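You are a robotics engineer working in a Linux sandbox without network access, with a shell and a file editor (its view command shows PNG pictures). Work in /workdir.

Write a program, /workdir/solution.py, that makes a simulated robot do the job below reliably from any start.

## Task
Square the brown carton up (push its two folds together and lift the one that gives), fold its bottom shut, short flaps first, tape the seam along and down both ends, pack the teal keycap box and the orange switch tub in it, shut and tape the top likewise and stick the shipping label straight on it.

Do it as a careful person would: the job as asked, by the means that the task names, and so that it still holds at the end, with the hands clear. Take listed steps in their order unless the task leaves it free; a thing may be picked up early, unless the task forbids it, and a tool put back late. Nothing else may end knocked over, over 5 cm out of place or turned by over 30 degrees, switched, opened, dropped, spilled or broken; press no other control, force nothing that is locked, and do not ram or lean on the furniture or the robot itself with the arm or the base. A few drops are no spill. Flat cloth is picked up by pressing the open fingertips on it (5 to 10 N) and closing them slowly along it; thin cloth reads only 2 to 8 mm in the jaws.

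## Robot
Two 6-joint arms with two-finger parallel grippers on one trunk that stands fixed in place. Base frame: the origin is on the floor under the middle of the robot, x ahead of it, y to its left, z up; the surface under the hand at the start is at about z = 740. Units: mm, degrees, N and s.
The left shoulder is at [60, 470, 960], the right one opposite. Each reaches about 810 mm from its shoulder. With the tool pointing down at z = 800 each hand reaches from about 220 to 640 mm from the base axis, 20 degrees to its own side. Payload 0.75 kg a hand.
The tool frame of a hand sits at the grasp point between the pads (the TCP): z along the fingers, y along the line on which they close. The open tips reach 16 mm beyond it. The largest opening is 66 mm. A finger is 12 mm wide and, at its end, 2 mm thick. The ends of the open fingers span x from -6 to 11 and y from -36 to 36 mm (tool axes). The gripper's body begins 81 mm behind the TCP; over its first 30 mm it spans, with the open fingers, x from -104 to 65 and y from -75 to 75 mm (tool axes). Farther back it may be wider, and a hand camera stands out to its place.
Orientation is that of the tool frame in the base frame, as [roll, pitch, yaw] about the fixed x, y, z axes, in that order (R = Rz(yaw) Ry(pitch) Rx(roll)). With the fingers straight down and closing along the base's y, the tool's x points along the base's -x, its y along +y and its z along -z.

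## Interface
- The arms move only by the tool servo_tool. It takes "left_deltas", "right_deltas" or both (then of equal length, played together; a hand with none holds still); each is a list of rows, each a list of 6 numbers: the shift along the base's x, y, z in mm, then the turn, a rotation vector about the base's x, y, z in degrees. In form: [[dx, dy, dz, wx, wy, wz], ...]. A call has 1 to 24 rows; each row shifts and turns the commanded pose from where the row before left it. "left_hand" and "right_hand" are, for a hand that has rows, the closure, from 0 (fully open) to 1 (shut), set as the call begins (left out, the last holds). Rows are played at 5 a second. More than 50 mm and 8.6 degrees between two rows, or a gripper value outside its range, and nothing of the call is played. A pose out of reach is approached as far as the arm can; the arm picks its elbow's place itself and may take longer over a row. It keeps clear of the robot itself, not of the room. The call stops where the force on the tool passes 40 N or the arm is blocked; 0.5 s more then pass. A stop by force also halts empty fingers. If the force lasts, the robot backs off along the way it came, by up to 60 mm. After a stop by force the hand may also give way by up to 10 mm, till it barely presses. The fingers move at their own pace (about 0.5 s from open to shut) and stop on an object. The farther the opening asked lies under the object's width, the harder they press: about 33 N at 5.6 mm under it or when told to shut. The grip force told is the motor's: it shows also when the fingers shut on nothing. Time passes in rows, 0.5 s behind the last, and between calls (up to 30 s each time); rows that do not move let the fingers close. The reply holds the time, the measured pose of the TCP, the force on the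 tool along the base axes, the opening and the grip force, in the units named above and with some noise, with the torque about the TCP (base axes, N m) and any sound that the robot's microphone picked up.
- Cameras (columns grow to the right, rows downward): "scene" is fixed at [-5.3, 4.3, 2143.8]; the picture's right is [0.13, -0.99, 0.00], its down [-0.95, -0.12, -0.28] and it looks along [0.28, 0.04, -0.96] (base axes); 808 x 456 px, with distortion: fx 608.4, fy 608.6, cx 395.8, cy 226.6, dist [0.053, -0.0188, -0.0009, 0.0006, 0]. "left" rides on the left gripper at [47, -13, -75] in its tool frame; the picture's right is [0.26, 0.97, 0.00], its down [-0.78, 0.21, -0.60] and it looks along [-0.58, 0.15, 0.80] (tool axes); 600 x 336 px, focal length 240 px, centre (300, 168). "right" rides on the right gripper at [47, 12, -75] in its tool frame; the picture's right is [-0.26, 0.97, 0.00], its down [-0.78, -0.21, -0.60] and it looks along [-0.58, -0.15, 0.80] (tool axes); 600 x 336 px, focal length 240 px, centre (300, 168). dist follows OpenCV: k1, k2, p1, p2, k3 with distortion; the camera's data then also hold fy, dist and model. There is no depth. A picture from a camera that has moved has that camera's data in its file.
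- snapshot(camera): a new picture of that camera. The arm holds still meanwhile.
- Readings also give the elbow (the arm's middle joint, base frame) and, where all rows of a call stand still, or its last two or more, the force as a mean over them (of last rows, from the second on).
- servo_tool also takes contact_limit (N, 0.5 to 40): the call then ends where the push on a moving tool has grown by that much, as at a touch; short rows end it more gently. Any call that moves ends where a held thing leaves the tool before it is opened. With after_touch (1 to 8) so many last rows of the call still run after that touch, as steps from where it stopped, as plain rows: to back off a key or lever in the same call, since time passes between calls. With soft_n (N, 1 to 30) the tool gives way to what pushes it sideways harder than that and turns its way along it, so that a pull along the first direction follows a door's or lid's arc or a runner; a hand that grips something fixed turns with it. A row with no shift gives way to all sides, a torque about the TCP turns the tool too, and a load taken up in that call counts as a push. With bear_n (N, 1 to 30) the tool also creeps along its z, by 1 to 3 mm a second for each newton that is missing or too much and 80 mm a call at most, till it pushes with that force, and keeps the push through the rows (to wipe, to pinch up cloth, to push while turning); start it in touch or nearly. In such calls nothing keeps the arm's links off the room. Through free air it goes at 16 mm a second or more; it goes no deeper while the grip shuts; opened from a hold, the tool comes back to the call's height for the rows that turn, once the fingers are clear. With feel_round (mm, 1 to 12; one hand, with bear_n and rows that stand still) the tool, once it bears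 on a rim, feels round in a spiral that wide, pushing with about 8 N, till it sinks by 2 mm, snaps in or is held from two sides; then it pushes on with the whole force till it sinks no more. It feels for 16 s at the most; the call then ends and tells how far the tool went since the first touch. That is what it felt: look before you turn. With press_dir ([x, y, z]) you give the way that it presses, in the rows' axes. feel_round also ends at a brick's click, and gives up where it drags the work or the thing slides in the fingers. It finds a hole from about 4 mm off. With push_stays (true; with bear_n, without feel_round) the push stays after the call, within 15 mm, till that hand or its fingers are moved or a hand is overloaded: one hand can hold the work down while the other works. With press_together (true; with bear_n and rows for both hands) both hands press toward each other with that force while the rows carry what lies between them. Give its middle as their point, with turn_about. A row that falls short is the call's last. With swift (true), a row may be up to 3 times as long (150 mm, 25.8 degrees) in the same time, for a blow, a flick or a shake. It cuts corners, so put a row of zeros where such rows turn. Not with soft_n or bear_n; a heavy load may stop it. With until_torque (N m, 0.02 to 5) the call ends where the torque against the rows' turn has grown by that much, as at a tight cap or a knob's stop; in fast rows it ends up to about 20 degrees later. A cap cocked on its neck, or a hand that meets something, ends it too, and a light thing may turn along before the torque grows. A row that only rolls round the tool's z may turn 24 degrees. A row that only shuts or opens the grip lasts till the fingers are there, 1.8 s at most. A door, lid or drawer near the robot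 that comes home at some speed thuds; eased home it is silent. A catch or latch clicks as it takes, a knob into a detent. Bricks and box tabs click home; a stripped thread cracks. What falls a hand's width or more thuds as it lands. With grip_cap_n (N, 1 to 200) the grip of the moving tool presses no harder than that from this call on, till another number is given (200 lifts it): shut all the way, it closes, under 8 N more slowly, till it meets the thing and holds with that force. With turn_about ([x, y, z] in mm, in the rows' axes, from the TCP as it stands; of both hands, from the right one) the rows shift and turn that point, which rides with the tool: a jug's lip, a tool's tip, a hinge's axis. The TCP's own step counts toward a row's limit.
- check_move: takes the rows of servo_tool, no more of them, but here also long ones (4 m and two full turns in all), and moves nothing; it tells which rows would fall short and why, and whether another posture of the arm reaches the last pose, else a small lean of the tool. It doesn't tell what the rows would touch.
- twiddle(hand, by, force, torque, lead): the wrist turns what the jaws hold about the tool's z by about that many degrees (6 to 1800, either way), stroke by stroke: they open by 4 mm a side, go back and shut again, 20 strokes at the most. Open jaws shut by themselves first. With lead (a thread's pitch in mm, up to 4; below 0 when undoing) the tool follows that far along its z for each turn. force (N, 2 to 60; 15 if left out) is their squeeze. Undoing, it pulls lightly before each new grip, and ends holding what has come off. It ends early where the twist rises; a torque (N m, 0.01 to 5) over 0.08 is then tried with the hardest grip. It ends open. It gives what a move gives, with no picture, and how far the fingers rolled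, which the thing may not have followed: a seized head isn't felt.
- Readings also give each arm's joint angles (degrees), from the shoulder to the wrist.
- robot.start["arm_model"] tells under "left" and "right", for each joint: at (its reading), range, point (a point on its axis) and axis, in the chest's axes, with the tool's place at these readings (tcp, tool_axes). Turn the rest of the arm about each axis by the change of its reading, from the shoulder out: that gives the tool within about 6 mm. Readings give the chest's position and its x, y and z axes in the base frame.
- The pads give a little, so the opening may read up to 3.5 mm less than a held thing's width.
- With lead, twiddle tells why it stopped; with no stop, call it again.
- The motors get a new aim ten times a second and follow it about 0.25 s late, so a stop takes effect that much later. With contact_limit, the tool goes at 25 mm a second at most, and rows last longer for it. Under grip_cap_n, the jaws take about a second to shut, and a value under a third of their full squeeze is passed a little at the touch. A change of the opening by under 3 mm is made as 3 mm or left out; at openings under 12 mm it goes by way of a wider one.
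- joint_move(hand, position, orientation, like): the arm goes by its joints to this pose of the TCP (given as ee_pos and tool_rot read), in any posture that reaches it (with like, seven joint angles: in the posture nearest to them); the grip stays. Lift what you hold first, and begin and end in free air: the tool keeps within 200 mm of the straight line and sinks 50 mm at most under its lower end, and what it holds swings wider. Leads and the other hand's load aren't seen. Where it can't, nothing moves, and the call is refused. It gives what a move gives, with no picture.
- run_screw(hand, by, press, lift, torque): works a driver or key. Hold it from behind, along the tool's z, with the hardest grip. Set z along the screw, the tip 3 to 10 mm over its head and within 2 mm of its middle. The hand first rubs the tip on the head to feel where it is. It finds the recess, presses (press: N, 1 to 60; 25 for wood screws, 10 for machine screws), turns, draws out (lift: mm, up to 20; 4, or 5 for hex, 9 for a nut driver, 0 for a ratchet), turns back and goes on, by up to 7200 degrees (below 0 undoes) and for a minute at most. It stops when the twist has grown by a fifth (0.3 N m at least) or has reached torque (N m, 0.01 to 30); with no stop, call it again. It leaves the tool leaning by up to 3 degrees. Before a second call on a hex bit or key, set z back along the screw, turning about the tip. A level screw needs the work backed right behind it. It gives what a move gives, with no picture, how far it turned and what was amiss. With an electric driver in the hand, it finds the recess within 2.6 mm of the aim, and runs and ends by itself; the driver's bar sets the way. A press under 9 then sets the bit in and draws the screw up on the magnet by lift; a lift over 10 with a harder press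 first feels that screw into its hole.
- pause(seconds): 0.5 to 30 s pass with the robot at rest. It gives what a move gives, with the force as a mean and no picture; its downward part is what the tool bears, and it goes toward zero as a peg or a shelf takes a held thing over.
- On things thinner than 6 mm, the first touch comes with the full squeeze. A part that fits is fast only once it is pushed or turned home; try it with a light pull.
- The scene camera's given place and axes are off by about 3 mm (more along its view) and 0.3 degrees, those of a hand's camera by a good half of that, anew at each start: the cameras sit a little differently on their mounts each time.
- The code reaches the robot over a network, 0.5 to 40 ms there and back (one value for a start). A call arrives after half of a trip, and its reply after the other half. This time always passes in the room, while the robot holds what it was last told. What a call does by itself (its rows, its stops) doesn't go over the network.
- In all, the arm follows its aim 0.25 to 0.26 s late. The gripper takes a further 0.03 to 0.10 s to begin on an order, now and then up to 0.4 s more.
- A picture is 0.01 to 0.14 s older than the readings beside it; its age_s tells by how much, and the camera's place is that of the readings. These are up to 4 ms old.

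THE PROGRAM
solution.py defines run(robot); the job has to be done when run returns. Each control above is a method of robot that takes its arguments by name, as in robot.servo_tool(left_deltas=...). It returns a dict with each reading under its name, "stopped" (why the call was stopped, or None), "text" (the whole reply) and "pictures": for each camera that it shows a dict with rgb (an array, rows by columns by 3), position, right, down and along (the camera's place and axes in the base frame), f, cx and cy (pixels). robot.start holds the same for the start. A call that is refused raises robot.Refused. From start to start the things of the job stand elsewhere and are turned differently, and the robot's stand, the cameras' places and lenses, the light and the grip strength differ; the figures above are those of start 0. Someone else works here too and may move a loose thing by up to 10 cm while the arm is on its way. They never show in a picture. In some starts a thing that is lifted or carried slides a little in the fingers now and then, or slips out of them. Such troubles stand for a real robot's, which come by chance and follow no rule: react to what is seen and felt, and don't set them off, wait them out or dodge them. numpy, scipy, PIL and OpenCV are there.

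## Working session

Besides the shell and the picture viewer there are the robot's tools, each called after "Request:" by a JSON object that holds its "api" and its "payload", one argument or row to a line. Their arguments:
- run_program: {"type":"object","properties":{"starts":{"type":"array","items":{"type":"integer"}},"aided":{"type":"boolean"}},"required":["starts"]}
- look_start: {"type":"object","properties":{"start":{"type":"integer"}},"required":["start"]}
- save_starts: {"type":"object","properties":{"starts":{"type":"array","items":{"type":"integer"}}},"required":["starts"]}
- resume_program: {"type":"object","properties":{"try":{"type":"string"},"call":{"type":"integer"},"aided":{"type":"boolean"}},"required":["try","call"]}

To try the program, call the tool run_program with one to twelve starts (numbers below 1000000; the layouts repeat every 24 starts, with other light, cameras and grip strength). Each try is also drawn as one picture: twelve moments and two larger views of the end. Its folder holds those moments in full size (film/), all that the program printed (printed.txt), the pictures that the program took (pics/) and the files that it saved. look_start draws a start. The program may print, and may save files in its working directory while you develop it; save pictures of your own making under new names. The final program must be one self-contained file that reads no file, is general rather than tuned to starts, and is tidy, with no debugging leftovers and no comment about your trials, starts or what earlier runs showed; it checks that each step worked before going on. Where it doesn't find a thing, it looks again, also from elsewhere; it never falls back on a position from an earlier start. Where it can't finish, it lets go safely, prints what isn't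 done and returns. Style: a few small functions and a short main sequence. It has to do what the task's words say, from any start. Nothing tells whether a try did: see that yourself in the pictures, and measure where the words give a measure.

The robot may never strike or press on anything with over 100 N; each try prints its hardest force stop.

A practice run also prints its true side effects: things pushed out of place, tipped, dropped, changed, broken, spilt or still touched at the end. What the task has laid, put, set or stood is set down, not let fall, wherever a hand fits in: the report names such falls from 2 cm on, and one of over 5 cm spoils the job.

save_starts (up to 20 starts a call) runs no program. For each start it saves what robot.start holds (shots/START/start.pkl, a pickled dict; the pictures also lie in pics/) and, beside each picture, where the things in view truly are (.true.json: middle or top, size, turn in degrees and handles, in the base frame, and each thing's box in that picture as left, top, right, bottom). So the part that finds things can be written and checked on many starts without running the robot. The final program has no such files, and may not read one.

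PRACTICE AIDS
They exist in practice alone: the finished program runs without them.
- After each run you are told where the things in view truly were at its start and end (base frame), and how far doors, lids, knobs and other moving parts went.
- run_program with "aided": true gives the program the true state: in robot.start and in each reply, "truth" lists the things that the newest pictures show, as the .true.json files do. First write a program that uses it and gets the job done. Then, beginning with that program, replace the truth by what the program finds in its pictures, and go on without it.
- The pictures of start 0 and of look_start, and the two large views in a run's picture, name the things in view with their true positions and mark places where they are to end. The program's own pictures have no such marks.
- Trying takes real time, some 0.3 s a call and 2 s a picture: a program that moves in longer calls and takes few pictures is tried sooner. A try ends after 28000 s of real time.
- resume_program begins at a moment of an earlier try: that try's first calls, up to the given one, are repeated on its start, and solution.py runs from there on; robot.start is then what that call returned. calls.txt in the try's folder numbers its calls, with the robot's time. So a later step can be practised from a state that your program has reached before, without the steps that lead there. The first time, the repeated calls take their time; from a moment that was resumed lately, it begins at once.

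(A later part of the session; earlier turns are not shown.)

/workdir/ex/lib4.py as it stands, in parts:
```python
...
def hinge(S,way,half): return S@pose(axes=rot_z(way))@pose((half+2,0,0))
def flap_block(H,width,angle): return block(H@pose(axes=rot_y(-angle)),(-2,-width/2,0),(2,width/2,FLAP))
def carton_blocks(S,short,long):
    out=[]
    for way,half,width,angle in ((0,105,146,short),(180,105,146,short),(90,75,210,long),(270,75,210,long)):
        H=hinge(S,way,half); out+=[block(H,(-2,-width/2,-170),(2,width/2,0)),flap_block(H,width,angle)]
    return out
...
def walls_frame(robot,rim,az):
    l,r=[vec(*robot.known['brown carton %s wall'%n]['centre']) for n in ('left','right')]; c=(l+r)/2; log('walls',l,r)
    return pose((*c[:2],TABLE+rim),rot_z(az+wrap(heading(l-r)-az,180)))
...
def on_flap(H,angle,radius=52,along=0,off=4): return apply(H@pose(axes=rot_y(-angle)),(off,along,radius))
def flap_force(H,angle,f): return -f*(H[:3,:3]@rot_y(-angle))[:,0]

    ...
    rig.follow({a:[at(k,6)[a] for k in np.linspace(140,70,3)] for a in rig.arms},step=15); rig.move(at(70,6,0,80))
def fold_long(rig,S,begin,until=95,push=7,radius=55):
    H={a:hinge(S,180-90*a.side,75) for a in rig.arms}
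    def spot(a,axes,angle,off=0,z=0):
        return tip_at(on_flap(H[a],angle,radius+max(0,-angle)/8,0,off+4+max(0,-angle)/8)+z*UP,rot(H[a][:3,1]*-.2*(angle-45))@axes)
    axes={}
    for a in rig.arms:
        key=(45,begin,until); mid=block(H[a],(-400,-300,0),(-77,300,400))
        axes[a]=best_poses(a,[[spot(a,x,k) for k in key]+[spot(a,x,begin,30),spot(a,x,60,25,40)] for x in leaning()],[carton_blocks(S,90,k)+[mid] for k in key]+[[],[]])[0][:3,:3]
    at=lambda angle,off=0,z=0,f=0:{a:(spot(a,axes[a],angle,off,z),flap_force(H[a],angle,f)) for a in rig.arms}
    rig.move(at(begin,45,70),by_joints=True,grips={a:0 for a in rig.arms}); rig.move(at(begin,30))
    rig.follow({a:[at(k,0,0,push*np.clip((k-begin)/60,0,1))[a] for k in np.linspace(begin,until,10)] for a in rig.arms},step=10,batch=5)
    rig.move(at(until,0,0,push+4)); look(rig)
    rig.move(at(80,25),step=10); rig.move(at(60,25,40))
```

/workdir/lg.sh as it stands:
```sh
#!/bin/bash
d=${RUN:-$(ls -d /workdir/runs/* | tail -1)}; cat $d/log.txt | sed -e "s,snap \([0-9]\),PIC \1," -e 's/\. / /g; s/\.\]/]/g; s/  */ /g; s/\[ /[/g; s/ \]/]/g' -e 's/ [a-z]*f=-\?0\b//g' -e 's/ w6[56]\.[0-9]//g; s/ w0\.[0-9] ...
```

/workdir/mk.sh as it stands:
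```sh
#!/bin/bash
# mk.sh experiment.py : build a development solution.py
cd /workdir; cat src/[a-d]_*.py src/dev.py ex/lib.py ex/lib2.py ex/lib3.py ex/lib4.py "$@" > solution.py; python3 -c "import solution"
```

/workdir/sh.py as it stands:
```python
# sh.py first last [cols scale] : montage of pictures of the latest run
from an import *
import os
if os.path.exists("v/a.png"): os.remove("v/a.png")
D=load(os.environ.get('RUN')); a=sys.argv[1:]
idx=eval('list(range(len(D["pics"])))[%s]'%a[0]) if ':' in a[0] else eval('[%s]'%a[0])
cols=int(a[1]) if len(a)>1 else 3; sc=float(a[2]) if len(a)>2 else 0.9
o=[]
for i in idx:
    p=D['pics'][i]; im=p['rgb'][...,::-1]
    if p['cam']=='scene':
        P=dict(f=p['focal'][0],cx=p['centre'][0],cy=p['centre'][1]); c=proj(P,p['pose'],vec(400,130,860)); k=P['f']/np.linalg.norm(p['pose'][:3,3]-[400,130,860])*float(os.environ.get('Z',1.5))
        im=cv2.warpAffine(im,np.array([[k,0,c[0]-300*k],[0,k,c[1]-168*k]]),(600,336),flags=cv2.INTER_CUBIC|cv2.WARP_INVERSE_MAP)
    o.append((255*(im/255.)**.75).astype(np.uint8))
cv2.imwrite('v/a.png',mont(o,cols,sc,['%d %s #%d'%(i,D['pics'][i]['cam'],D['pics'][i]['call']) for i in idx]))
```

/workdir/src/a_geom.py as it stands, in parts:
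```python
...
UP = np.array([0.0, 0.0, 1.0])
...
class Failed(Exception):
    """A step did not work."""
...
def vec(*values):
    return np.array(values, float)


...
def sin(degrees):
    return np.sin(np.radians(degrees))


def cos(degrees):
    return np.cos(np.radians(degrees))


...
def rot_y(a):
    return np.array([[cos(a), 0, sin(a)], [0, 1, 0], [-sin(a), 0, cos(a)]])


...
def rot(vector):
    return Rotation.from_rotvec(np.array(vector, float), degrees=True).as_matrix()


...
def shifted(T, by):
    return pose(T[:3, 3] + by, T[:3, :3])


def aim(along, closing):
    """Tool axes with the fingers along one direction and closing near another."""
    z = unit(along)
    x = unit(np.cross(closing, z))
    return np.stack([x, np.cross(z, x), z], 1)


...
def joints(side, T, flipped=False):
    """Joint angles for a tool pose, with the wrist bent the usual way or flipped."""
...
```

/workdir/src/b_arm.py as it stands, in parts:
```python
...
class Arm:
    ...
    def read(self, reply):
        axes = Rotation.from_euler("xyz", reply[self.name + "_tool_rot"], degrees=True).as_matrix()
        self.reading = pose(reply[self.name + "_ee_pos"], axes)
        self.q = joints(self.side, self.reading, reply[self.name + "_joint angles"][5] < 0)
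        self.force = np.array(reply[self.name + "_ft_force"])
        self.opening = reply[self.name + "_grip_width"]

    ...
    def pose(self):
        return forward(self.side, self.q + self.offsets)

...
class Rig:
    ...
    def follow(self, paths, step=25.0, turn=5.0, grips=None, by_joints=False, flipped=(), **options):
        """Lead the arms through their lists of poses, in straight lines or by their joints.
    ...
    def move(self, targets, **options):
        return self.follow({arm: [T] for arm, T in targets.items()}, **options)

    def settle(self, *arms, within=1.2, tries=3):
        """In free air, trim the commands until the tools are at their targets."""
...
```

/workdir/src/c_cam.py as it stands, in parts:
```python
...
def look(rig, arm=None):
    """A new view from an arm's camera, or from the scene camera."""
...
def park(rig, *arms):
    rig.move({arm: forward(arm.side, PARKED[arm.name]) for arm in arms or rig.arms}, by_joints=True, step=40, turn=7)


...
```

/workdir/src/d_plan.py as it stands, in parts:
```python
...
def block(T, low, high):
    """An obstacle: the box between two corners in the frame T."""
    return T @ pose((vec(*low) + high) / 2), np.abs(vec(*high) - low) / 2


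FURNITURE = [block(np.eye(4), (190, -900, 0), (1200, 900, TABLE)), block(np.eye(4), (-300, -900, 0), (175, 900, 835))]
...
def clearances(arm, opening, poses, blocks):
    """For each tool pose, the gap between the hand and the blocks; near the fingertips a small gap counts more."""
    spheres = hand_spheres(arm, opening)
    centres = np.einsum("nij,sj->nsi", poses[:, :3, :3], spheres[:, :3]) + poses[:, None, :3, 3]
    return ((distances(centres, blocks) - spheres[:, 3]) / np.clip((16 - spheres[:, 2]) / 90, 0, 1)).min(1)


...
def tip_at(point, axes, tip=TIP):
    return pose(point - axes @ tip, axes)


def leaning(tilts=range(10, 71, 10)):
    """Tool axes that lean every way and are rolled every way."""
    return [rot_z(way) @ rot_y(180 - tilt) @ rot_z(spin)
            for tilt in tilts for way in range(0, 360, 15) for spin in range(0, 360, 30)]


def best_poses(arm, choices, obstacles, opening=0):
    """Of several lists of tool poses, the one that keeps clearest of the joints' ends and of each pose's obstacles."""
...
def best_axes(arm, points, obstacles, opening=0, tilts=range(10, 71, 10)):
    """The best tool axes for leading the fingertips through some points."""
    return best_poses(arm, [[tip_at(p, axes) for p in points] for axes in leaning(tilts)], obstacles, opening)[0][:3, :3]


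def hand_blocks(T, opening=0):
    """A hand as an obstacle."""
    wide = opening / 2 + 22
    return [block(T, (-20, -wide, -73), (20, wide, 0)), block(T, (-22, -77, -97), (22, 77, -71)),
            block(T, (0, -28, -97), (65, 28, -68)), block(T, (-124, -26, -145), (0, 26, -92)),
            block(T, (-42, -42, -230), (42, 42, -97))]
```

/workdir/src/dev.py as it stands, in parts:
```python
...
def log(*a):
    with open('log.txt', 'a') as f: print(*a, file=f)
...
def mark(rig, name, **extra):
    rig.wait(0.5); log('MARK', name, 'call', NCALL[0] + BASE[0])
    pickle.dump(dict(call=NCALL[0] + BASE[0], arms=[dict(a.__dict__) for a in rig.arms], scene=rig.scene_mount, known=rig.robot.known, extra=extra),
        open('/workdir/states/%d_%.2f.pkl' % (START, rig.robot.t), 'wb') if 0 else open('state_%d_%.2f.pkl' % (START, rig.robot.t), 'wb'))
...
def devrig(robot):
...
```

Request:
{"api": "resume_program", "payload": {
  "try": "052_start9",
  "call": 369,
  "aided": true
}}

```text
start 9: the program ran to its end; ended at 671 s after 28 calls; force stops 0; side effects: none; picture: runs/053_start9/film.png
truly, at the start (base frame, mm): teal keycap box middle [364.0, -174.0, 756.0], turned 49.0 degrees; brown carton inside top [472.0, 248.0, 818.0], turned -95.0 degrees; orange switch tub middle [513.0, -202.0, 771.0], turned -179.0 degrees; shipping label middle [604.0, -105.0, 815.0], turned -90.0 degrees; brown carton right bottom flap middle [417.0, 72.0, 744.0], turned to -0.0 degrees (shut 90.0, open 0.0); brown carton back bottom flap middle [415.0, 103.0, 751.0], turned to 0.0 degrees (shut 90.0, open 0.0); brown carton front bottom flap middle [428.0, 252.0, 742.0], turned to 0.0 degrees (shut 90.0, open 0.0); brown carton left bottom flap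 middle [434.0, 282.0, 748.0], turned to 0.0 degrees (shut 90.0, open 0.0); brown carton back wall middle [499.0, 96.0, 751.0], turned to 178.0 degrees (shut 90.0, open 0.0); label feeder middle [637.0, -105.0, 777.0], turned -90.0 degrees; brown carton left wall middle [514.0, 275.0, 748.0], turned to 2.0 degrees (shut 90.0, open 0.0); brown carton back top flap middle [583.0, 89.0, 751.0], turned to 0.0 degrees (shut 90.0, open 0.0); brown carton front top flap middle [595.0, 238.0, 742.0], turned to 0.0 degrees (shut 90.0, open 0.0); brown carton left top flap middle [593.0, 269.0, 748.0], turned to 0.0 degrees (shut 90.0, open 0.0)
truly, at the end (base frame, mm): brown carton middle [363.0, 79.0, 787.0], turned 24.0 degrees; teal keycap box middle [386.0, -21.0, 766.0], turned 23.0 degrees; orange switch tub middle [378.0, 52.0, 774.0], turned -51.0 degrees; shipping label middle [604.0, -105.0, 815.0], turned -90.0 degrees; sticker roll middle [416.0, -500.0, 752.0], turned 90.0 degrees; blue tape gun middle [480.0, 499.0, 769.0], turned 6.0 degrees; brown carton front top flap middle [352.0, 103.0, 862.0], turned to -38.7 degrees (shut 90.0, open 0.0); teal t-shirt middle [600.0, -755.0, 742.0], its own corners (two of the hem, then the upper outer ends) [[331.0, -586.0, 742.0], [350.0, -950.0, 743.0], [741.0, -1022.0, 743.0], [712.0, -474.0, 743.0]], the middle of its top edge [824.0, -743.0, 742.0], 100% lying open
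truly, parts that move: brown carton right bottom flap turns from 90 (shut) to 0 (open) degrees: -0 at the start, -0 to 89.7 on the way, 89.7 at the end; brown carton back bottom flap turns from 90 (shut) to 0 (open) degrees: 0 at the start, 0 to 0 on the way, 0 at the end; brown carton front bottom flap turns from 90 (shut) to 0 (open) degrees: 0 at the start, 0 to 88.1 on the way, 88.1 at the end; brown carton left bottom flap turns from 90 (shut) to 0 (open) degrees: 0 at the start, 0 to 0 on the way, 0 at the end; brown carton back wall turns from 90 (shut) to 0 (open) degrees: 178 at the start, 92.6 to 178 on the way, 92.6 at the end; brown carton left wall turns from 90 (shut) to 0 (open) degrees: 2 at the start, 2 to 87.4 on the way, 87.4 at the end; brown carton back top flap turns from 90 (shut) to 0 (open) degrees: 0 at the start, -37.6 to 0 on the way, -37.5 at the end; brown carton front top flap turns from 90 (shut) to 0 (open) degrees: 0 at the start, -38.7 to 0 on the way, -38.7 at the end
```

```bash
cd /workdir && W=190 ./lg.sh | grep -v PIC | sed 's/ [fbrl]bf=[0-9]*//g; s/ [fb]tf=-3[0-9]//g; s/ [lr] p\[[^]]*\] e\[[^]]*\]//g'
```

```text
walls [301 -37 790] [493 58 790]
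plan left -6 gap 4 [39 45 67 30 60 100] [-0.12, -0.45, -0.88]
plan right 19 gap 21 [62 33 87 -15 44 -18] [0.3, 0.17, -0.94]
#3 n9 F[-10 9 -1] | F[-2 -7 0] | C[360 80 787] y25 t88 rtf=71 ltf=71 lw=87 
#4 n2 F[0 -1 2] | F[1 1 3] | C[360 80 787] y25 t88 rtf=71 ltf=71 lw=87 
#5 n11 F[-9 4 4] | F[2 1 5] | C[360 80 787] y25 t88 ltf=121 rtf=127 lw=87 
#6 n1 F[-6 2 5] | F[3 2 5] | C[360 80 788] y25 t88 ltf=121 rtf=127 lw=87 
#7 n0 C[360 80 788] y25 t88 ltf=123 rtf=128 lw=87 
#8 n5 F[-1 0 -3] | F[4 6 -2] | C[360 80 787] y25 t88 ltf=71 rtf=89 lw=87 
#9 n0 C[360 80 787] y25 t88 ltf=71 rtf=89 lw=87 
#10 n10 F[-15 6 12] | F[8 5 11] | C[362 77 792] y25 t92 ltf=130 rtf=129 lw=87 
#11 n1 F[-12 4 12] | F[9 5 10] | C[362 77 792] y25 t92 ltf=130 rtf=129 lw=87 
#12 n0 C[362 77 792] y25 t92 ltf=130 rtf=129 lw=87 
#13 n7 F[-1 0 -4] | F[4 8 -1] | C[360 80 787] y25 t88 ltf=75 rtf=88 lw=87 
#14 n0 C[360 80 787] y25 t88 ltf=75 rtf=88 lw=87 
#15 n10 F[-17 8 13] | F[8 6 9] | C[364 78 792] y24 t92 ltf=130 rtf=130 lw=87 
#16 n1 F[-16 3 13] | F[11 8 10] | C[365 78 792] y24 t92 ltf=130 rtf=129 lw=87 
#17 n0 C[365 78 792] y24 t92 ltf=130 rtf=129 lw=87 
#18 n9 F[-2 0 -4] | F[6 8 -2] | C[361 79 787] y25 t88 ltf=77 rtf=90 lw=87 
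#19 n0 C[361 79 787] y25 t88 ltf=77 rtf=90 lw=87 
#20 n10 F[-16 8 16] | F[10 7 9] | C[365 77 792] y23 t92 ltf=130 rtf=130 lw=87 
#21 n3 F[-18 -3 17] | F[15 4 7] | C[365 77 792] y23 t92 ltf=130 rtf=130 lw=87 
#22 n0 C[366 77 792] y23 t92 ltf=130 rtf=130 lw=87 
#23 n10 F[-2 1 -5] | F[4 8 -2] | C[363 79 787] y24 t88 ltf=78 rtf=78 lw=87 
#24 n0 C[363 79 787] y24 t88 ltf=78 rtf=78 lw=87 
#25 n3 F[4 -2 -2] | F[-1 0 -3] | C[363 79 787] y24 t88 rtf=78 ltf=78 lw=87 
#26 n21 F[4 -2 2] | F[5 -2 2] | C[363 79 787] y24 t88 
#28 n0 C[363 79 787] y24 t88 
MARK over call 397
```

```bash
cd /workdir && cat > ex/e19.py <<'E'
def main(robot):
    rig=devrig(robot); L,R=rig.arms; look(rig)
    log({n:(t['centre'],t['size']) for n,t in robot.known.items() if 'flap' in n or 'wall' in n})
    fold_long(rig,walls_frame(robot,96,27),-38,until=40,push=6); park(rig); look(rig); mark(rig,'long')
E
./mk.sh ex/e19.py
```

```text
(no output)
```

Request:
{"api": "resume_program", "payload": {
  "try": "053_start9",
  "call": 397,
  "aided": true
}}

```text
start 9: the program crashed; ended at 671 s after 1 calls; force stops 0; side effects: none; picture: runs/054_start9/film.png
truly, at the start (base frame, mm): teal keycap box middle [364.0, -174.0, 756.0], turned 49.0 degrees; brown carton inside top [472.0, 248.0, 818.0], turned -95.0 degrees; orange switch tub middle [513.0, -202.0, 771.0], turned -179.0 degrees; shipping label middle [604.0, -105.0, 815.0], turned -90.0 degrees; brown carton right bottom flap middle [417.0, 72.0, 744.0], turned to -0.0 degrees (shut 90.0, open 0.0); brown carton back bottom flap middle [415.0, 103.0, 751.0], turned to 0.0 degrees (shut 90.0, open 0.0); brown carton front bottom flap middle [428.0, 252.0, 742.0], turned to 0.0 degrees (shut 90.0, open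 0.0); brown carton left bottom flap middle [434.0, 282.0, 748.0], turned to 0.0 degrees (shut 90.0, open 0.0); brown carton back wall middle [499.0, 96.0, 751.0], turned to 178.0 degrees (shut 90.0, open 0.0); label feeder middle [637.0, -105.0, 777.0], turned -90.0 degrees; brown carton left wall middle [514.0, 275.0, 748.0], turned to 2.0 degrees (shut 90.0, open 0.0); brown carton back top flap middle [583.0, 89.0, 751.0], turned to 0.0 degrees (shut 90.0, open 0.0); brown carton front top flap middle [595.0, 238.0, 742.0], turned to 0.0 degrees (shut 90.0, open 0.0); brown carton left top flap middle [593.0, 269.0, 748.0], turned to 0.0 degrees (shut 90.0, open 0.0)
truly, at the end (base frame, mm): brown carton middle [363.0, 79.0, 787.0], turned 24.0 degrees; teal keycap box middle [386.0, -21.0, 766.0], turned 23.0 degrees; orange switch tub middle [378.0, 52.0, 774.0], turned -51.0 degrees; shipping label middle [604.0, -105.0, 815.0], turned -90.0 degrees; sticker roll middle [416.0, -500.0, 752.0], turned 90.0 degrees; blue tape gun middle [480.0, 499.0, 769.0], turned 6.0 degrees; brown carton front top flap middle [352.0, 103.0, 862.0], turned to -38.7 degrees (shut 90.0, open 0.0); teal t-shirt middle [600.0, -755.0, 742.0], its own corners (two of the hem, then the upper outer ends) [[331.0, -586.0, 742.0], [350.0, -950.0, 743.0], [741.0, -1022.0, 743.0], [712.0, -474.0, 743.0]], the middle of its top edge [824.0, -743.0, 742.0], 100% lying open
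truly, parts that move: brown carton right bottom flap turns from 90 (shut) to 0 (open) degrees: -0 at the start, -0 to 89.7 on the way, 89.7 at the end; brown carton back bottom flap turns from 90 (shut) to 0 (open) degrees: 0 at the start, 0 to 0 on the way, 0 at the end; brown carton front bottom flap turns from 90 (shut) to 0 (open) degrees: 0 at the start, 0 to 0 on the way, 0 at the end; brown carton left bottom flap turns from 90 (shut) to 0 (open) degrees: 0 at the start, 0 to 0 on the way, 0 at the end; brown carton back wall turns from 90 (shut) to 0 (open) degrees: 178 at the start, 92.6 to 178 on the way, 92.6 at the end; brown carton left wall turns from 90 (shut) to 0 (open) degrees: 2 at the start, 2 to 87.4 on the way, 87.4 at the end; brown carton back top flap turns from 90 (shut) to 0 (open) degrees: 0 at the start, -37.6 to 0 on the way, -37.5 at the end; brown carton front top flap turns from 90 (shut) to 0 (open) degrees: 0 at the start, -38.7 to 0 on the way, -38.7 at the end
Traceback (most recent call last):
  File "solution.py", line 640, in run
    try: main(Counting(robot))
         ~~~~^^^^^^^^^^^^^^^^^
  File "solution.py", line 912, in main
    log({n:(t['centre'],t['size']) for n,t in robot.known.items() if 'flap' in n or 'wall' in n})
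                        ~^^^^^^^^
KeyError: 'size'
```

```bash
cd /workdir && W=1190 ./lg.sh | grep -v PIC | sed 's/ [fbrl]bf=[0-9]*//g; s/ [lr] p\[[^]]*\] e\[[^]]*\]//g; s/brown carton//g'
```

```text
(no output)
```

```bash
cd /workdir && python3 - <<'E'
s=open('/workdir/ex/lib4.py').read()
s=s[:s.index('def fold_long')]
s+='''
def pusher(rig,S,a,begin,until=95,radius=55,extra=[]):
    H=hinge(S,180-90*a.side,75)
    spot=lambda axes,angle,off=0,z=0:tip_at(on_flap(H,angle,radius+max(0,-angle)/8,0,off+4+max(0,-angle)/8)+z*UP,rot(H[:3,1]*-.2*(angle-45))@axes)
    key=(45,begin,until); mid=block(H,(-400,-300,0),(-77,300,400))
    A=best_poses(a,[[spot(x,k) for k in key]+[spot(x,begin,30),spot(x,60,25,40)] for x in leaning()],[carton_blocks(S,90,k)+[mid]+extra for k in key]+[extra,extra])[0][:3,:3]
    return lambda angle,off=0,z=0,f=0:(spot(A,angle,off,z),flap_force(H,angle,f))
def fold_long(rig,S,begins,until=95,push=7):
    at={a:pusher(rig,S,a,begins[a]) for a in rig.arms}
    rig.move({a:at[a](begins[a],45,60) for a in at},by_joints=True,grips={a:0 for a in rig.arms}); rig.move({a:at[a](begins[a],25) for a in at})
    rig.follow({a:[at[a](begins[a]+k*(until-begins[a]),f=push*k) for k in np.linspace(0,1,8)] for a in at},step=10,batch=5)
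    rig.move({a:at[a](until,f=push+4) for a in at}); look(rig)
    rig.move({a:at[a](80,25) for a in at},step=10); rig.move({a:at[a](60,25,40) for a in at})
def start_long(rig,S,spread=0,lean=42):
    L,R=rig.arms; HA=hinge(S,270,75); far=hinge(shifted(S,-4*UP),0,105)
    def grip(angle,spin,back=0,inward=0,skew=50): return HA@pose(axes=rot_y(-angle))@tip_at(vec(-inward,-56-back*sin(skew),10+back*cos(skew)),aim((0,sin(skew),-cos(skew)),(spin,0,0)))
    spin=max((1,-1),key=lambda s:-grip(0,s)[2,0]); log('pinch',[(joints(-1,grip(k,spin)).round(),clearances(R,4,grip(k,spin)[None],FURNITURE).round()) for k in (spread,0,lean)])
    P=grip(lean,spin)
    A=best_axes(L,[on_flap(far,95,50,8),on_flap(far,60,50,8,15)+50*UP],[carton_blocks(S,95,0)[4:6]+[flap_block(HA,214,lean)]+hand_blocks(P),[]],tilts=(10,20,28))
    hold=lambda k,off=4,z=0:tip_at(on_flap(far,k,50,8,off)+z*UP,A)
    first=max(spread,-15)
    rig.move({L:hold(60,15,50),R:shifted(grip(first,spin,0,5),90*UP)},by_joints=True,grips={L:0,R:56}); rig.settle(R)
    rig.follow({L:[hold(60,15),hold(80),(hold(97),-1.5*UP)],R:[shifted(grip(first,spin,0,5),40*UP),shifted(grip(first,spin,0,5),15*UP),grip(first,spin)]},step=10); look(rig)
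    rig.grip({R:0}); look(rig)
    rig.follow({R:[grip(k,spin) for k in np.linspace(first,lean,5)]},step=10,turn=4,batch=4); look(rig)
    at=pusher(rig,S,L,spread,extra=hand_blocks(P))
    rig.move({L:hold(90,4,100)}); rig.move({L:at(spread,45,70)},by_joints=True); rig.move({L:at(spread,25)})
    rig.follow({L:[at(spread+k*(95-spread),f=7*min(1,2*k)) for k in np.linspace(0,1,9)]},step=10,batch=5); look(rig)
    rig.move({L:at(80,25)},step=10); rig.move({L:at(60,25,40)})
    rig.move({R:grip(18,spin)},turn=4); rig.grip({R:24}); rig.move({R:grip(18,spin,110)}); look(rig)
'''
open('/workdir/ex/lib4.py','w').write(s)
E
cat > ex/e19.py <<'E'
def main(robot):
    rig=devrig(robot); L,R=rig.arms; look(rig)
    start_long(rig,walls_frame(robot,94,27),-38); park(rig); look(rig); mark(rig,'started')
    fold_long(rig,walls_frame(robot,94,27),{L:48,R:18}); park(rig); look(rig); mark(rig,'long')
E
./mk.sh ex/e19.py
```

```text
(no output)
```

Request:
{"api": "resume_program", "payload": {
  "try": "053_start9",
  "call": 397,
  "aided": true
}}

```text
start 9: the program ran to its end; ended at 734 s after 40 calls; force stops 1, the hardest at 40 N; side effects: parcel back top is still touched; parcel front top is still touched; picture: runs/055_start9/film.png
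truly, at the start (base frame, mm): teal keycap box middle [364.0, -174.0, 756.0], turned 49.0 degrees; brown carton inside top [472.0, 248.0, 818.0], turned -95.0 degrees; orange switch tub middle [513.0, -202.0, 771.0], turned -179.0 degrees; shipping label middle [604.0, -105.0, 815.0], turned -90.0 degrees; brown carton right bottom flap middle [417.0, 72.0, 744.0], turned to -0.0 degrees (shut 90.0, open 0.0); brown carton back bottom flap middle [415.0, 103.0, 751.0], turned to 0.0 degrees (shut 90.0, open 0.0); brown carton front bottom flap middle [428.0, 252.0, 742.0], turned to 0.0 degrees (shut 90.0, open 0.0); brown carton left bottom flap middle [434.0, 282.0, 748.0], turned to 0.0 degrees (shut 90.0, open 0.0); brown carton back wall middle [499.0, 96.0, 751.0], turned to 178.0 degrees (shut 90.0, open 0.0); label feeder middle [637.0, -105.0, 777.0], turned -90.0 degrees; brown carton left wall middle [514.0, 275.0, 748.0], turned to 2.0 degrees (shut 90.0, open 0.0); brown carton back top flap middle [583.0, 89.0, 751.0], turned to 0.0 degrees (shut 90.0, open 0.0); brown carton front top flap middle [595.0, 238.0, 742.0], turned to 0.0 degrees (shut 90.0, open 0.0); brown carton left top flap middle [593.0, 269.0, 748.0], turned to 0.0 degrees (shut 90.0, open 0.0)
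truly, at the end (base frame, mm): brown carton middle [421.0, 33.0, 787.0], turned 9.0 degrees; teal keycap box middle [418.0, -70.0, 766.0], turned 9.0 degrees; brown carton inside top [433.0, -44.0, 750.0], turned 9.0 degrees; orange switch tub middle [429.0, -1.0, 774.0], turned -65.0 degrees; shipping label middle [606.0, -105.0, 816.0], turned -90.0 degrees; brown carton front top flap middle [418.0, 54.0, 866.0], turned to -30.1 degrees (shut 90.0, open 0.0); brown carton back top flap middle [455.0, -144.0, 864.0], turned to -48.7 degrees (shut 90.0, open 0.0); brown carton back wall middle [451.0, -118.0, 792.0], turned to 92.6 degrees (shut 90.0, open 0.0); brown carton right top flap middle [504.0, -33.0, 831.0], turned to 90.3 degrees (shut 90.0, open 0.0); brown carton left top flap middle [367.0, -50.0, 839.0], turned to 78.5 degrees (shut 90.0, open 0.0); brown carton back bottom flap middle [445.0, -82.0, 744.0], turned to 88.2 degrees (shut 90.0, open 0.0); brown carton front bottom flap middle [427.0, -6.0, 742.0], turned to 88.2 degrees (shut 90.0, open 0.0); brown carton right wall middle [542.0, -27.0, 790.0], turned to 87.4 degrees (shut 90.0, open 0.0); brown carton right bottom flap middle [504.0, -35.0, 748.0], turned to 89.6 degrees (shut 90.0, open 0.0); brown carton left wall middle [330.0, -59.0, 790.0], turned to 87.4 degrees (shut 90.0, open 0.0); brown carton left bottom flap middle [368.0, -53.0, 748.0], turned to 89.6 degrees (shut 90.0, open 0.0)
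truly, parts that move: brown carton right bottom flap turns from 90 (shut) to 0 (open) degrees: -0 at the start, -0 to 89.7 on the way, 89.6 at the end; brown carton back bottom flap turns from 90 (shut) to 0 (open) degrees: 0 at the start, 0 to 88.2 on the way, 88.2 at the end; brown carton front bottom flap turns from 90 (shut) to 0 (open) degrees: 0 at the start, 0 to 88.2 on the way, 88.2 at the end; brown carton left bottom flap turns from 90 (shut) to 0 (open) degrees: 0 at the start, 0 to 89.6 on the way, 89.6 at the end; brown carton back wall turns from 90 (shut) to 0 (open) degrees: 178 at the start, 92.6 to 178 on the way, 92.6 at the end; brown carton left wall turns from 90 (shut) to 0 (open) degrees: 2 at the start, 2 to 87.4 on the way, 87.4 at the end; brown carton back top flap turns from 90 (shut) to 0 (open) degrees: 0 at the start, -60.2 to 0 on the way, -48.7 at the end; brown carton front top flap turns from 90 (shut) to 0 (open) degrees: 0 at the start, -38.7 to 0 on the way, -30.1 at the end
```

```bash
cd /workdir && W=190 ./lg.sh | grep -v PIC | sed 's/ [fbrl]bf=[0-9]*//g; s/ p\[[^]]*\]//g'; Z=1.1 python3 sh.py 1: 4 0.7
```

```text
walls [299 -33 790] [495 53 790]
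pinch [(array([49., 22., 129., 177., 31., -133]), array([95])), (array([63., 22., 118., -95., 29., 123]), array([91])), (array([73., 37., 100., -77., 62., 81]), array([61]))]
plan left 17 gap 21 [45 49 55 9 71 147] [-0.04, -0.17, -0.98]
#3 n11 l e[-2 1 3 0 0 0] F[-8 9 -1] | r e[2 0 3 0 0 -1] F[-2 -5 2] w55.7 | C[363 79 787] y24 t88 rtf=78 btf=-37 ftf=-38 ltf=78 lw=87 
#4 n1 r e[0 2 -1 0 0 0] F[1 1 3] w55.7 | C[363 79 787] y24 t88 rtf=78 btf=-37 ltf=78 ftf=-38 lw=87 
#5 n1 r e[0 -1 -2 0 0 0] F[3 6 -3] w55.7 | C[363 79 787] y24 t88 rtf=78 btf=-37 ltf=78 ftf=-38 lw=87 
#6 n1 r e[0 1 1 0 0 0] F[0 0 -5] w55.7 | C[363 79 787] y24 t88 rtf=78 btf=-37 ltf=78 ftf=-38 lw=87 
#7 n11 l e[1 1 5 0 0 0] F[1 -2 4] | r e[1 7 12 1 -1 1] F[-3 0 12] w55.3 | C[364 76 792] y24 t92 rtf=93 ltf=78 btf=-60 ftf=-38 lw=87 
#9 n1 r e[2 2 2 0 0 0] F[0 1 2] | C[364 76 792] y24 t92 rtf=95 btf=-39 ltf=78 ftf=-38 lw=87 
#11 n4 r e[8 -14 7 43 19 0] F[-3 -7 2] | C[364 75 792] y24 t92 rtf=96 ltf=78 btf=-38 ftf=-38 lw=87 
#12 n4 r e[5 -10 7 30 13 0] F[-3 -6 1] | C[364 76 792] y24 t92 rtf=96 ltf=78 btf=-38 lw=87 ftf=-38 
#13 n4 r e[3 -5 5 17 7 0] F[-1 -7 2] | C[364 76 792] y24 t91 rtf=96 ltf=79 btf=-38 lw=87 ftf=-38 
#14 n4 r e[1 -2 2 4 2 0] F[-2 -8 3] | C[364 76 791] y24 t91 rtf=96 ltf=80 btf=-38 lw=87 ftf=-38 
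#15 n1 r e[1 0 0 0 1 0] F[-2 -6 3] | C[364 76 791] y24 t91 rtf=97 ltf=81 btf=-38 lw=87 ftf=-38 
plan left 15 gap 22 [39 25 105 73 39 132] [-0.0, -0.77, -0.64]
#17 n5 l e[-1 1 0 0 0 0] F[-4 4 -4] | C[363 76 790] y24 t90 ltf=82 btf=-38 lw=87 rtf=90 ftf=-38 
#18 n18 l e[-2 1 -1 0 0 -1] F[5 -3 -4] | C[363 76 790] y24 t90 ltf=82 btf=-38 lw=87 ftf=-38 rtf=90 
#19 n3 l e[-3 2 0 0 0 0] F[-4 3 3] | C[363 76 790] y24 t90 ltf=82 ftf=-38 btf=-38 lw=87 rtf=90 
#20 n5 l e[-38 85 44 -22 -10 0] F[-1 1 -5] | C[364 76 791] y24 t91 ftf=-37 ltf=81 btf=-38 lw=87 rtf=90 
#21 n5 l e[-24 46 53 -15 -7 0] F[-5 6 1] | C[393 57 792] y15 t92 ltf=81 ftf=-24 lw=87 btf=-37 rtf=90 
#22 n5 l e[-10 17 32 -7 -4 0] F[-5 6 1] | C[407 36 792] y11 t92 ltf=81 ftf=-26 lw=87 btf=-37 rtf=90 
#23 n5 l e[-2 7 -6 1 0 0] F[-6 6 1] | C[408 34 792] y11 t92 ltf=81 ftf=-23 lw=87 btf=-37 rtf=90 
#25 n4 l e[0 2 -2 0 0 0] F[5 -7 -4] | C[409 30 794] y11 t92 ltf=82 ftf=-21 lw=87 btf=-37 rtf=90 
#26 n3 l e[-1 2 0 0 0 -1] F[5 -5 -2] | C[409 31 790] y11 t90 ltf=82 lw=87 ftf=-29 btf=-37 rtf=90 
#27 n7 r e[0 0 2 0 0 0] F[2 8 -3] | C[409 33 787] y11 t88 ltf=81 ftf=-29 lw=87 btf=-37 rtf=90 
#28 n1 r e[0 0 2 0 0 0] F[-1 -2 1] w23.9 | C[410 35 788] y9 t89 ltf=86 ftf=-29 lw=87 btf=-37 rtf=90 
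#29 n5 r e[1 -1 0 0 1 0] F[2 6 -3] w23.9 | C[410 36 787] y9 t88 ftf=-29 ltf=78 lw=87 btf=-37 rtf=90 
#32 n3 l e[-2 2 -2 1 0 1] F[4 -2 2] | r e[5 4 -1 0 -1 1] F[6 -1 2] w23.9 | C[410 36 787] y9 t88 ftf=-29 
#34 n0 C[410 36 787] y9 t88 ftf=-29 
MARK started call 431
walls [320 -57 790] [531 -22 790]
plan left 18 gap 21 [40 34 88 64 41 -5] [-0.0, -0.77, -0.64]
plan right 18 gap 22 [29 35 87 59 60 12] [-0.2, 0.74, -0.64]
#35 n20 l e[-2 2 0 0 0 0] F[-7 6 -1] | r e[2 2 5 1 -1 0] F[-8 -4 0] | C[410 36 787] y9 t88 btf=-37 ftf=-29 ltf=78 rtf=90 lw=87 
#36 n4 l e[-2 1 -1 0 0 0] F[1 0 2] | r e[4 2 6 1 -1 0] F[2 0 3] | C[410 36 787] y9 t88 btf=-37 ftf=-29 ltf=78 rtf=90 lw=87 
#37 n5 l e[-5 15 35 -8 -2 0] F[-7 7 1] | r e[8 -31 53 14 1 1] F[-8 -4 1] | C[409 36 788] y9 t89 btf=-37 ftf=-30 ltf=78 rtf=90 lw=87 
#38 n5 l e[0 8 24 -5 -1 0] F[-6 8 4] | r e[2 -8 38 8 0 1] F[-9 -6 3] | C[412 32 787] y8 t88 ftf=-32 btf=-37 rtf=90 ltf=78 lw=87 
#39 n5 l e[7 8 20 -2 -1 1] F[-10 13 17] | r e[16 -13 25 3 -1 -1] F[-11 -17 18] | C[418 32 787] y8 t88 ftf=-31 btf=-41 rtf=90 ltf=78 lw=87 
#40 n2 l e[10 8 20 -1 -1 1] F[-1 3 2] | r e[23 -20 16 1 -1 -3] F[5 1 -1] | STOP stopped in row 2 (right hand): the force on the tool passed its limit at 40 N (the
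FAILED stopped in row 2 (right hand): the force on the tool passed its limit at 40 N (the readings are from after the stop); the commanded pose is now the measured one
```

View /workdir/v/a.png

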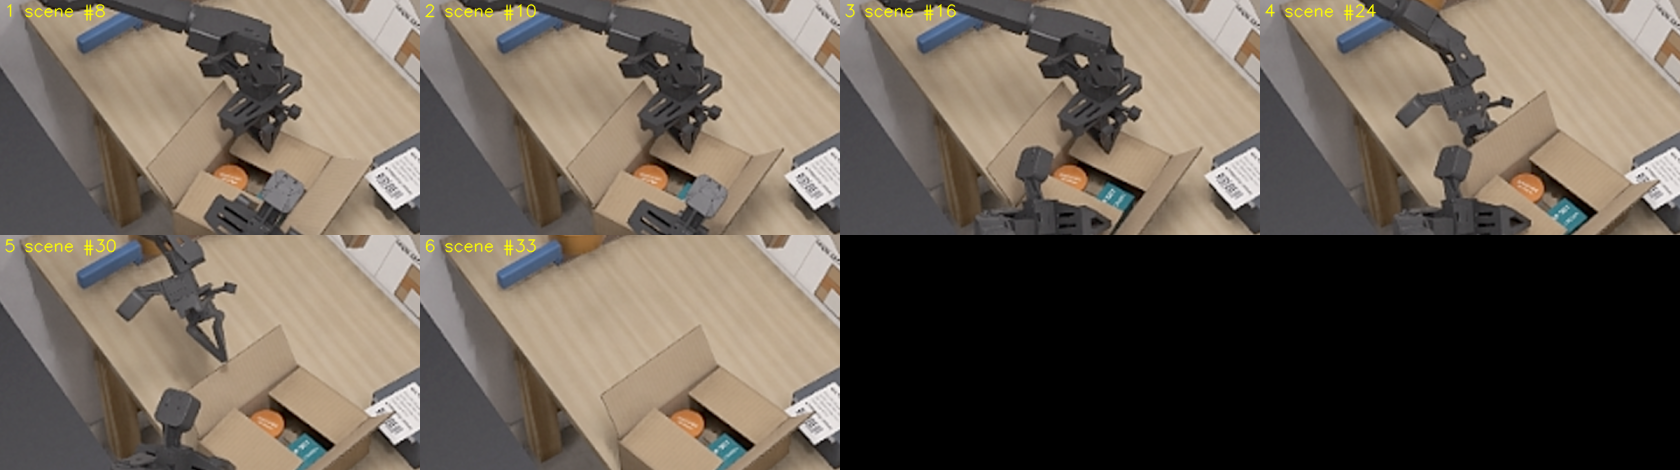

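```bash
cd /workdir && python3 - <<'E'
s=open('/workdir/ex/lib4.py').read()
s=s.replace("    rig.grip({R:0}); look(rig)\n","    rig.grip({R:0}); look(rig)\n    if R.opening<1.5: raise Failed('no pinch')\n")
s=s.replace("turn=4,batch=4); look(rig)\n","turn=4,batch=3); look(rig)\n    if max(rig.robot.known['brown carton %s flap'%n].get('now',0) for n in names)<30: raise Failed('no lean')\n").replace("spread=0,lean=42):","spread=0,lean=42,names=('front top','back top')):")
s+='''
def raise_long(rig,S,until=6):
    at={a:pusher(rig,S,a,-38,until) for a in rig.arms}
    rig.move({a:at[a](-38,45,60) for a in at},by_joints=True,grips={a:0 for a in rig.arms}); rig.move({a:at[a](-38,25) for a in at})
    rig.follow({a:[at[a](-38+k*(until+38),f=4*k) for k in np.linspace(0,1,5)] for a in at},step=10)
    rig.move({a:at[a](0,30) for a in at}); rig.move({a:at[a](0,30,70) for a in at})
'''
open('/workdir/ex/lib4.py','w').write(s)
E
cat > ex/e19.py <<'E'
def main(robot):
    rig=devrig(robot); L,R=rig.arms; look(rig)
    raise_long(rig,walls_frame(robot,94,27)); park(rig); look(rig); mark(rig,'raised')
    start_long(rig,walls_frame(robot,94,27),-4); park(rig); look(rig); mark(rig,'started')
    fold_long(rig,walls_frame(robot,94,27),{L:48,R:18}); park(rig); look(rig); mark(rig,'long')
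E
./mk.sh ex/e19.py
```

```text
(no output)
```

Request:
{"api": "resume_program", "payload": {
  "try": "053_start9",
  "call": 397,
  "aided": true
}}

```text
start 9: the program ran to its end; ended at 764 s after 57 calls; force stops 0; side effects: none; picture: runs/056_start9/film.png
truly, at the start (base frame, mm): teal keycap box middle [364.0, -174.0, 756.0], turned 49.0 degrees; brown carton inside top [472.0, 248.0, 818.0], turned -95.0 degrees; orange switch tub middle [513.0, -202.0, 771.0], turned -179.0 degrees; shipping label middle [604.0, -105.0, 815.0], turned -90.0 degrees; brown carton right bottom flap middle [417.0, 72.0, 744.0], turned to -0.0 degrees (shut 90.0, open 0.0); brown carton back bottom flap middle [415.0, 103.0, 751.0], turned to 0.0 degrees (shut 90.0, open 0.0); brown carton front bottom flap middle [428.0, 252.0, 742.0], turned to 0.0 degrees (shut 90.0, open 0.0); brown carton left bottom flap middle [434.0, 282.0, 748.0], turned to 0.0 degrees (shut 90.0, open 0.0); brown carton back wall middle [499.0, 96.0, 751.0], turned to 178.0 degrees (shut 90.0, open 0.0); label feeder middle [637.0, -105.0, 777.0], turned -90.0 degrees; brown carton left wall middle [514.0, 275.0, 748.0], turned to 2.0 degrees (shut 90.0, open 0.0); brown carton back top flap middle [583.0, 89.0, 751.0], turned to 0.0 degrees (shut 90.0, open 0.0); brown carton front top flap middle [595.0, 238.0, 742.0], turned to 0.0 degrees (shut 90.0, open 0.0); brown carton left top flap middle [593.0, 269.0, 748.0], turned to 0.0 degrees (shut 90.0, open 0.0)
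truly, at the end (base frame, mm): brown carton middle [365.0, 84.0, 787.0], turned 22.0 degrees; orange switch tub middle [379.0, 56.0, 774.0], turned -53.0 degrees; shipping label middle [604.0, -105.0, 815.0], turned -90.0 degrees; sticker roll middle [416.0, -500.0, 752.0], turned 90.0 degrees; blue tape gun middle [480.0, 499.0, 769.0], turned 6.0 degrees; brown carton front top flap middle [375.0, 59.0, 859.0], turned to 48.3 degrees (shut 90.0, open 0.0); teal t-shirt middle [600.0, -755.0, 742.0], its own corners (two of the hem, then the upper outer ends) [[331.0, -586.0, 742.0], [350.0, -950.0, 743.0], [741.0, -1022.0, 743.0], [712.0, -474.0, 743.0]], the middle of its top edge [824.0, -743.0, 742.0], 100% lying open
truly, parts that move: brown carton right bottom flap turns from 90 (shut) to 0 (open) degrees: -0 at the start, -0 to 89.7 on the way, 89.6 at the end; brown carton back bottom flap turns from 90 (shut) to 0 (open) degrees: 0 at the start, 0 to 0 on the way, 0 at the end; brown carton front bottom flap turns from 90 (shut) to 0 (open) degrees: 0 at the start, 0 to 88.2 on the way, 88.2 at the end; brown carton left bottom flap turns from 90 (shut) to 0 (open) degrees: 0 at the start, 0 to 0 on the way, 0 at the end; brown carton back wall turns from 90 (shut) to 0 (open) degrees: 178 at the start, 91.7 to 178 on the way, 91.7 at the end; brown carton left wall turns from 90 (shut) to 0 (open) degrees: 2 at the start, 2 to 88.3 on the way, 88.3 at the end; brown carton back top flap turns from 90 (shut) to 0 (open) degrees: 0 at the start, -37.5 to 90.3 on the way, 46.1 at the end; brown carton front top flap turns from 90 (shut) to 0 (open) degrees: 0 at the start, -38.7 to 90.3 on the way, 48.3 at the end
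```

```bash
cd /workdir && W=190 ./lg.sh | grep -v PIC | sed 's/ [fbrl]bf=[0-9]*//g; s/ p\[[^]]*\]//g'; Z=1.1 python3 sh.py 1: 4 0.7
```

```text
walls [299 -33 790] [495 53 790]
plan left 18 gap 27 [33 33 97 76 58 28] [-0.22, -0.84, -0.5]
plan right 18 gap 24 [38 36 78 45 57 1] [-0.17, 0.62, -0.77]
#2 n21 l e[-2 1 0 1 0 -1] F[3 0 2] | r e[0 3 3 0 0 1] F[-8 -3 1] | C[363 79 787] y24 t88 btf=-37 ftf=-38 rtf=78 ltf=78 lw=87 
#3 n3 l e[-2 2 0 0 0 0] F[-4 4 4] | r e[2 3 6 1 -1 0] F[3 1 3] | C[363 79 787] y24 t88 btf=-37 ftf=-38 rtf=78 ltf=78 lw=87 
#4 n11 l e[-2 3 0 0 0 0] F[-8 9 3] | r e[3 -1 3 0 0 0] F[1 -6 -4] | C[363 80 787] y23 t88 rtf=78 ltf=78 lw=87 
#5 n2 l e[0 2 -1 0 0 0] F[6 -4 -4] | r e[2 0 4 0 0 0] F[7 4 -2] | C[362 80 787] y23 t88 ftf=-15 btf=-15 rtf=78 ltf=78 lw=87 
#6 n3 l e[0 2 -1 0 0 0] F[-1 0 -5] | r e[2 0 4 0 0 0] F[0 0 -4] | C[362 80 787] y23 t88 ftf=-15 btf=-15 rtf=78 ltf=78 lw=87 
#7 n15 l e[0 4 -2 0 0 0] F[6 0 3] | r e[5 3 1 0 0 0] F[4 -2 2] | C[362 80 787] y23 t88 ftf=-15 
#9 n0 C[362 80 787] y23 t88 ftf=-15 
MARK raised call 406
walls [297 -31 790] [494 53 790]
pinch [(array([62., 22., 119., -100., 27., 131]), array([90])), (array([63., 23., 117., -94., 30., 123]), array([88])), (array([73., 37., 99., -76., 63., 81]), array([60]))]
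plan left 17 gap 20 [46 45 62 5 64 149] [0.04, -0.17, -0.98]
#11 n11 l e[1 2 2 0 0 0] F[-9 10 -3] | r e[1 0 4 0 0 -1] F[-3 -6 2] w55.7 | C[362 80 787] y23 t88 rtf=78 btf=-15 ftf=-15 ltf=78 lw=87 
#12 n1 r e[0 1 -1 0 0 0] F[0 1 3] w55.7 | C[362 80 787] y23 t88 rtf=78 btf=-15 ftf=-15 ltf=78 lw=87 
#13 n1 r e[-1 -1 -1 0 0 0] F[3 6 -2] w55.7 | C[362 80 787] y23 t88 rtf=78 btf=-15 ftf=-15 ltf=78 lw=87 
#14 n1 r e[1 0 3 0 0 0] F[0 -2 -3] w55.7 | C[362 80 787] y23 t88 rtf=78 btf=-15 ftf=-15 ltf=78 lw=87 
#15 n11 l e[1 2 2 0 0 0] F[1 -1 3] | r e[1 0 1 0 0 0] F[0 0 2] w55.7 | C[362 80 787] y23 t88 rtf=95 btf=-15 ltf=79 ftf=-15 lw=87 
#17 n1 r e[1 0 0 0 0 0] F[-1 0 2] w2.5 | C[362 80 787] y23 t88 rtf=96 btf=-6 ltf=78 ftf=-15 lw=87 
#19 n3 r e[7 -12 6 36 15 0] F[-2 -7 1] w2.5 | C[362 80 787] y23 t88 rtf=96 btf=1 ltf=78 ftf=-15 lw=87 
#20 n3 r e[6 -9 5 25 10 0] F[-3 -9 2] w2.3 | C[362 81 787] y23 t88 rtf=96 btf=11 ltf=79 ftf=-15 lw=87 
#21 n3 r e[4 -5 4 15 6 0] F[-1 -7 1] w2.5 | C[362 81 787] y23 t88 rtf=97 ltf=82 btf=23 ftf=-15 lw=87 
#22 n3 r e[2 -1 2 4 1 -1] F[-3 -9 3] w2.5 | C[362 82 787] y23 t88 rtf=97 ltf=85 btf=35 lw=87 ftf=-15 
#23 n1 r e[1 0 1 1 0 -1] F[-2 -7 2] w2.5 | C[362 82 787] y23 t88 rtf=97 ltf=85 btf=38 lw=87 ftf=-15 
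plan left 16 gap 22 [39 25 106 73 39 132] [-0.0, -0.77, -0.64]
#25 n5 l e[-1 1 2 0 0 0] F[-1 1 -5] | C[362 82 787] y23 t88 ltf=85 btf=38 lw=87 rtf=92 ftf=-15 
#26 n15 l e[-1 1 -1 0 0 0] F[5 -4 -1] | C[362 82 787] y23 t88 ltf=85 btf=38 lw=87 ftf=-15 rtf=92 
#27 n3 l e[-4 2 0 0 0 0] F[-5 4 2] | C[362 82 787] y23 t88 ftf=-15 ltf=85 btf=38 lw=87 rtf=92 
#28 n5 l e[-22 54 51 -16 -7 0] F[-6 8 1] | C[366 80 787] y22 t88 ftf=2 ltf=85 btf=38 lw=87 rtf=88 
#29 n5 l e[-10 27 44 -10 -4 0] F[-7 8 3] | C[374 78 788] y21 t88 ftf=28 ltf=86 btf=39 lw=88 rtf=87 
#30 n5 l e[-2 7 27 -5 -2 0] F[-6 6 6] | C[374 78 787] y21 t88 ftf=59 ltf=88 btf=39 rtf=87 lw=88 
#31 n4 l e[1 0 7 -1 0 0] F[-3 3 8] | C[373 79 787] y22 t88 ftf=87 ltf=89 btf=39 rtf=89 lw=88 
#33 n4 l e[-1 3 1 0 0 0] F[6 -5 -3] | C[373 79 787] y22 t88 ftf=49 ltf=88 btf=39 lw=88 rtf=87 
#34 n3 l e[-1 1 0 0 0 0] F[6 -5 -2] | C[373 79 787] y22 t88 ltf=88 btf=39 ftf=42 lw=88 rtf=87 
#35 n7 r e[1 0 0 0 0 0] F[2 8 -4] w2.5 | C[367 82 787] y22 t88 btf=16 ftf=42 ltf=88 lw=88 rtf=85 
#36 n1 r e[1 0 1 0 0 0] F[2 6 -3] w24.3 | C[367 81 788] y22 t89 btf=6 ftf=42 ltf=87 lw=88 rtf=84 
#37 n5 r e[2 0 0 0 0 0] F[2 6 -4] w24.3 | C[367 82 787] y22 t88 ftf=42 ltf=87 rtf=84 btf=6 lw=88 
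#40 n3 l e[-1 3 -1 1 0 0] F[5 -1 3] | r e[1 1 -1 -1 0 0] F[5 -1 2] w24.3 | C[367 82 787] y22 t88 ftf=42 
#42 n0 C[367 82 787] y22 t88 ftf=42 
MARK started call 439
walls [299 -29 790] [497 52 790]
plan left 16 gap 22 [38 25 105 73 39 132] [-0.0, -0.77, -0.64]
plan right 18 gap 23 [36 37 82 59 57 -13] [-0.2, 0.74, -0.64]
#44 n13 l e[1 4 1 0 0 0] F[-5 4 1] | r e[3 -2 1 0 -1 0] F[-8 -4 0] | C[367 82 787] y22 t88 btf=6 ftf=42 rtf=84 ltf=87 lw=88 
#45 n4 l e[-2 3 0 0 0 0] F[2 -1 3] | r e[4 -2 2 0 -1 0] F[3 1 4] | C[367 82 787] y22 t88 ftf=42 btf=6 rtf=84 ltf=87 lw=88 
#46 n5 l e[-6 16 35 -8 -3 0] F[-5 7 2] | r e[22 -38 50 12 4 -1] F[-6 -8 2] | C[366 83 787] y22 t88 ftf=50 btf=17 rtf=85 ltf=88 lw=88 
#47 n5 l e[-2 8 23 -4 -2 0] F[-5 6 4] | r e[15 -19 38 7 2 -1] F[-4 -8 4] | C[366 83 787] y22 t88 ftf=66 btf=43 rtf=87 ltf=88 lw=88 
#48 n5 l e[0 3 9 -1 -1 0] F[-5 7 6] | r e[10 -5 16 2 0 -1] F[-3 -6 6] | C[366 83 787] y22 t88 btf=75 ftf=84 rtf=89 ltf=89 lw=88 
#49 n2 l e[0 3 5 0 0 0] F[-6 5 8] | r e[9 -3 5 0 -1 -1] F[-5 -6 7] | C[366 83 787] y22 t88 btf=89 ftf=90 rtf=89 ltf=89 lw=88 
#50 n1 l e[1 2 5 0 0 0] F[-2 3 11] | r e[9 -4 4 0 -1 -1] F[3 -1 8] | C[366 83 788] y22 t89 btf=90 ftf=90 rtf=90 ltf=90 lw=88 
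#52 n4 l e[-1 3 1 0 0 0] F[6 -5 -2] | r e[3 -3 -1 0 0 0] F[3 1 -4] | C[365 84 787] y22 t88 btf=51 ftf=54 rtf=88 ltf=88 lw=88 
#53 n3 l e[0 2 0 0 0 0] F[5 -6 -1] | r e[1 -1 2 0 -1 0] F[1 1 -4] | C[365 84 787] y22 t88 btf=46 ftf=48 rtf=88 ltf=88 lw=88 
#55 n3 l e[-1 3 -2 0 0 0] F[5 0 2] | r e[0 0 -2 0 0 0] F[6 -2 2] | C[365 84 787] y22 t88 ftf=48 
#57 n0 C[365 84 787] y22 t88 ftf=48 
MARK long call 454
```

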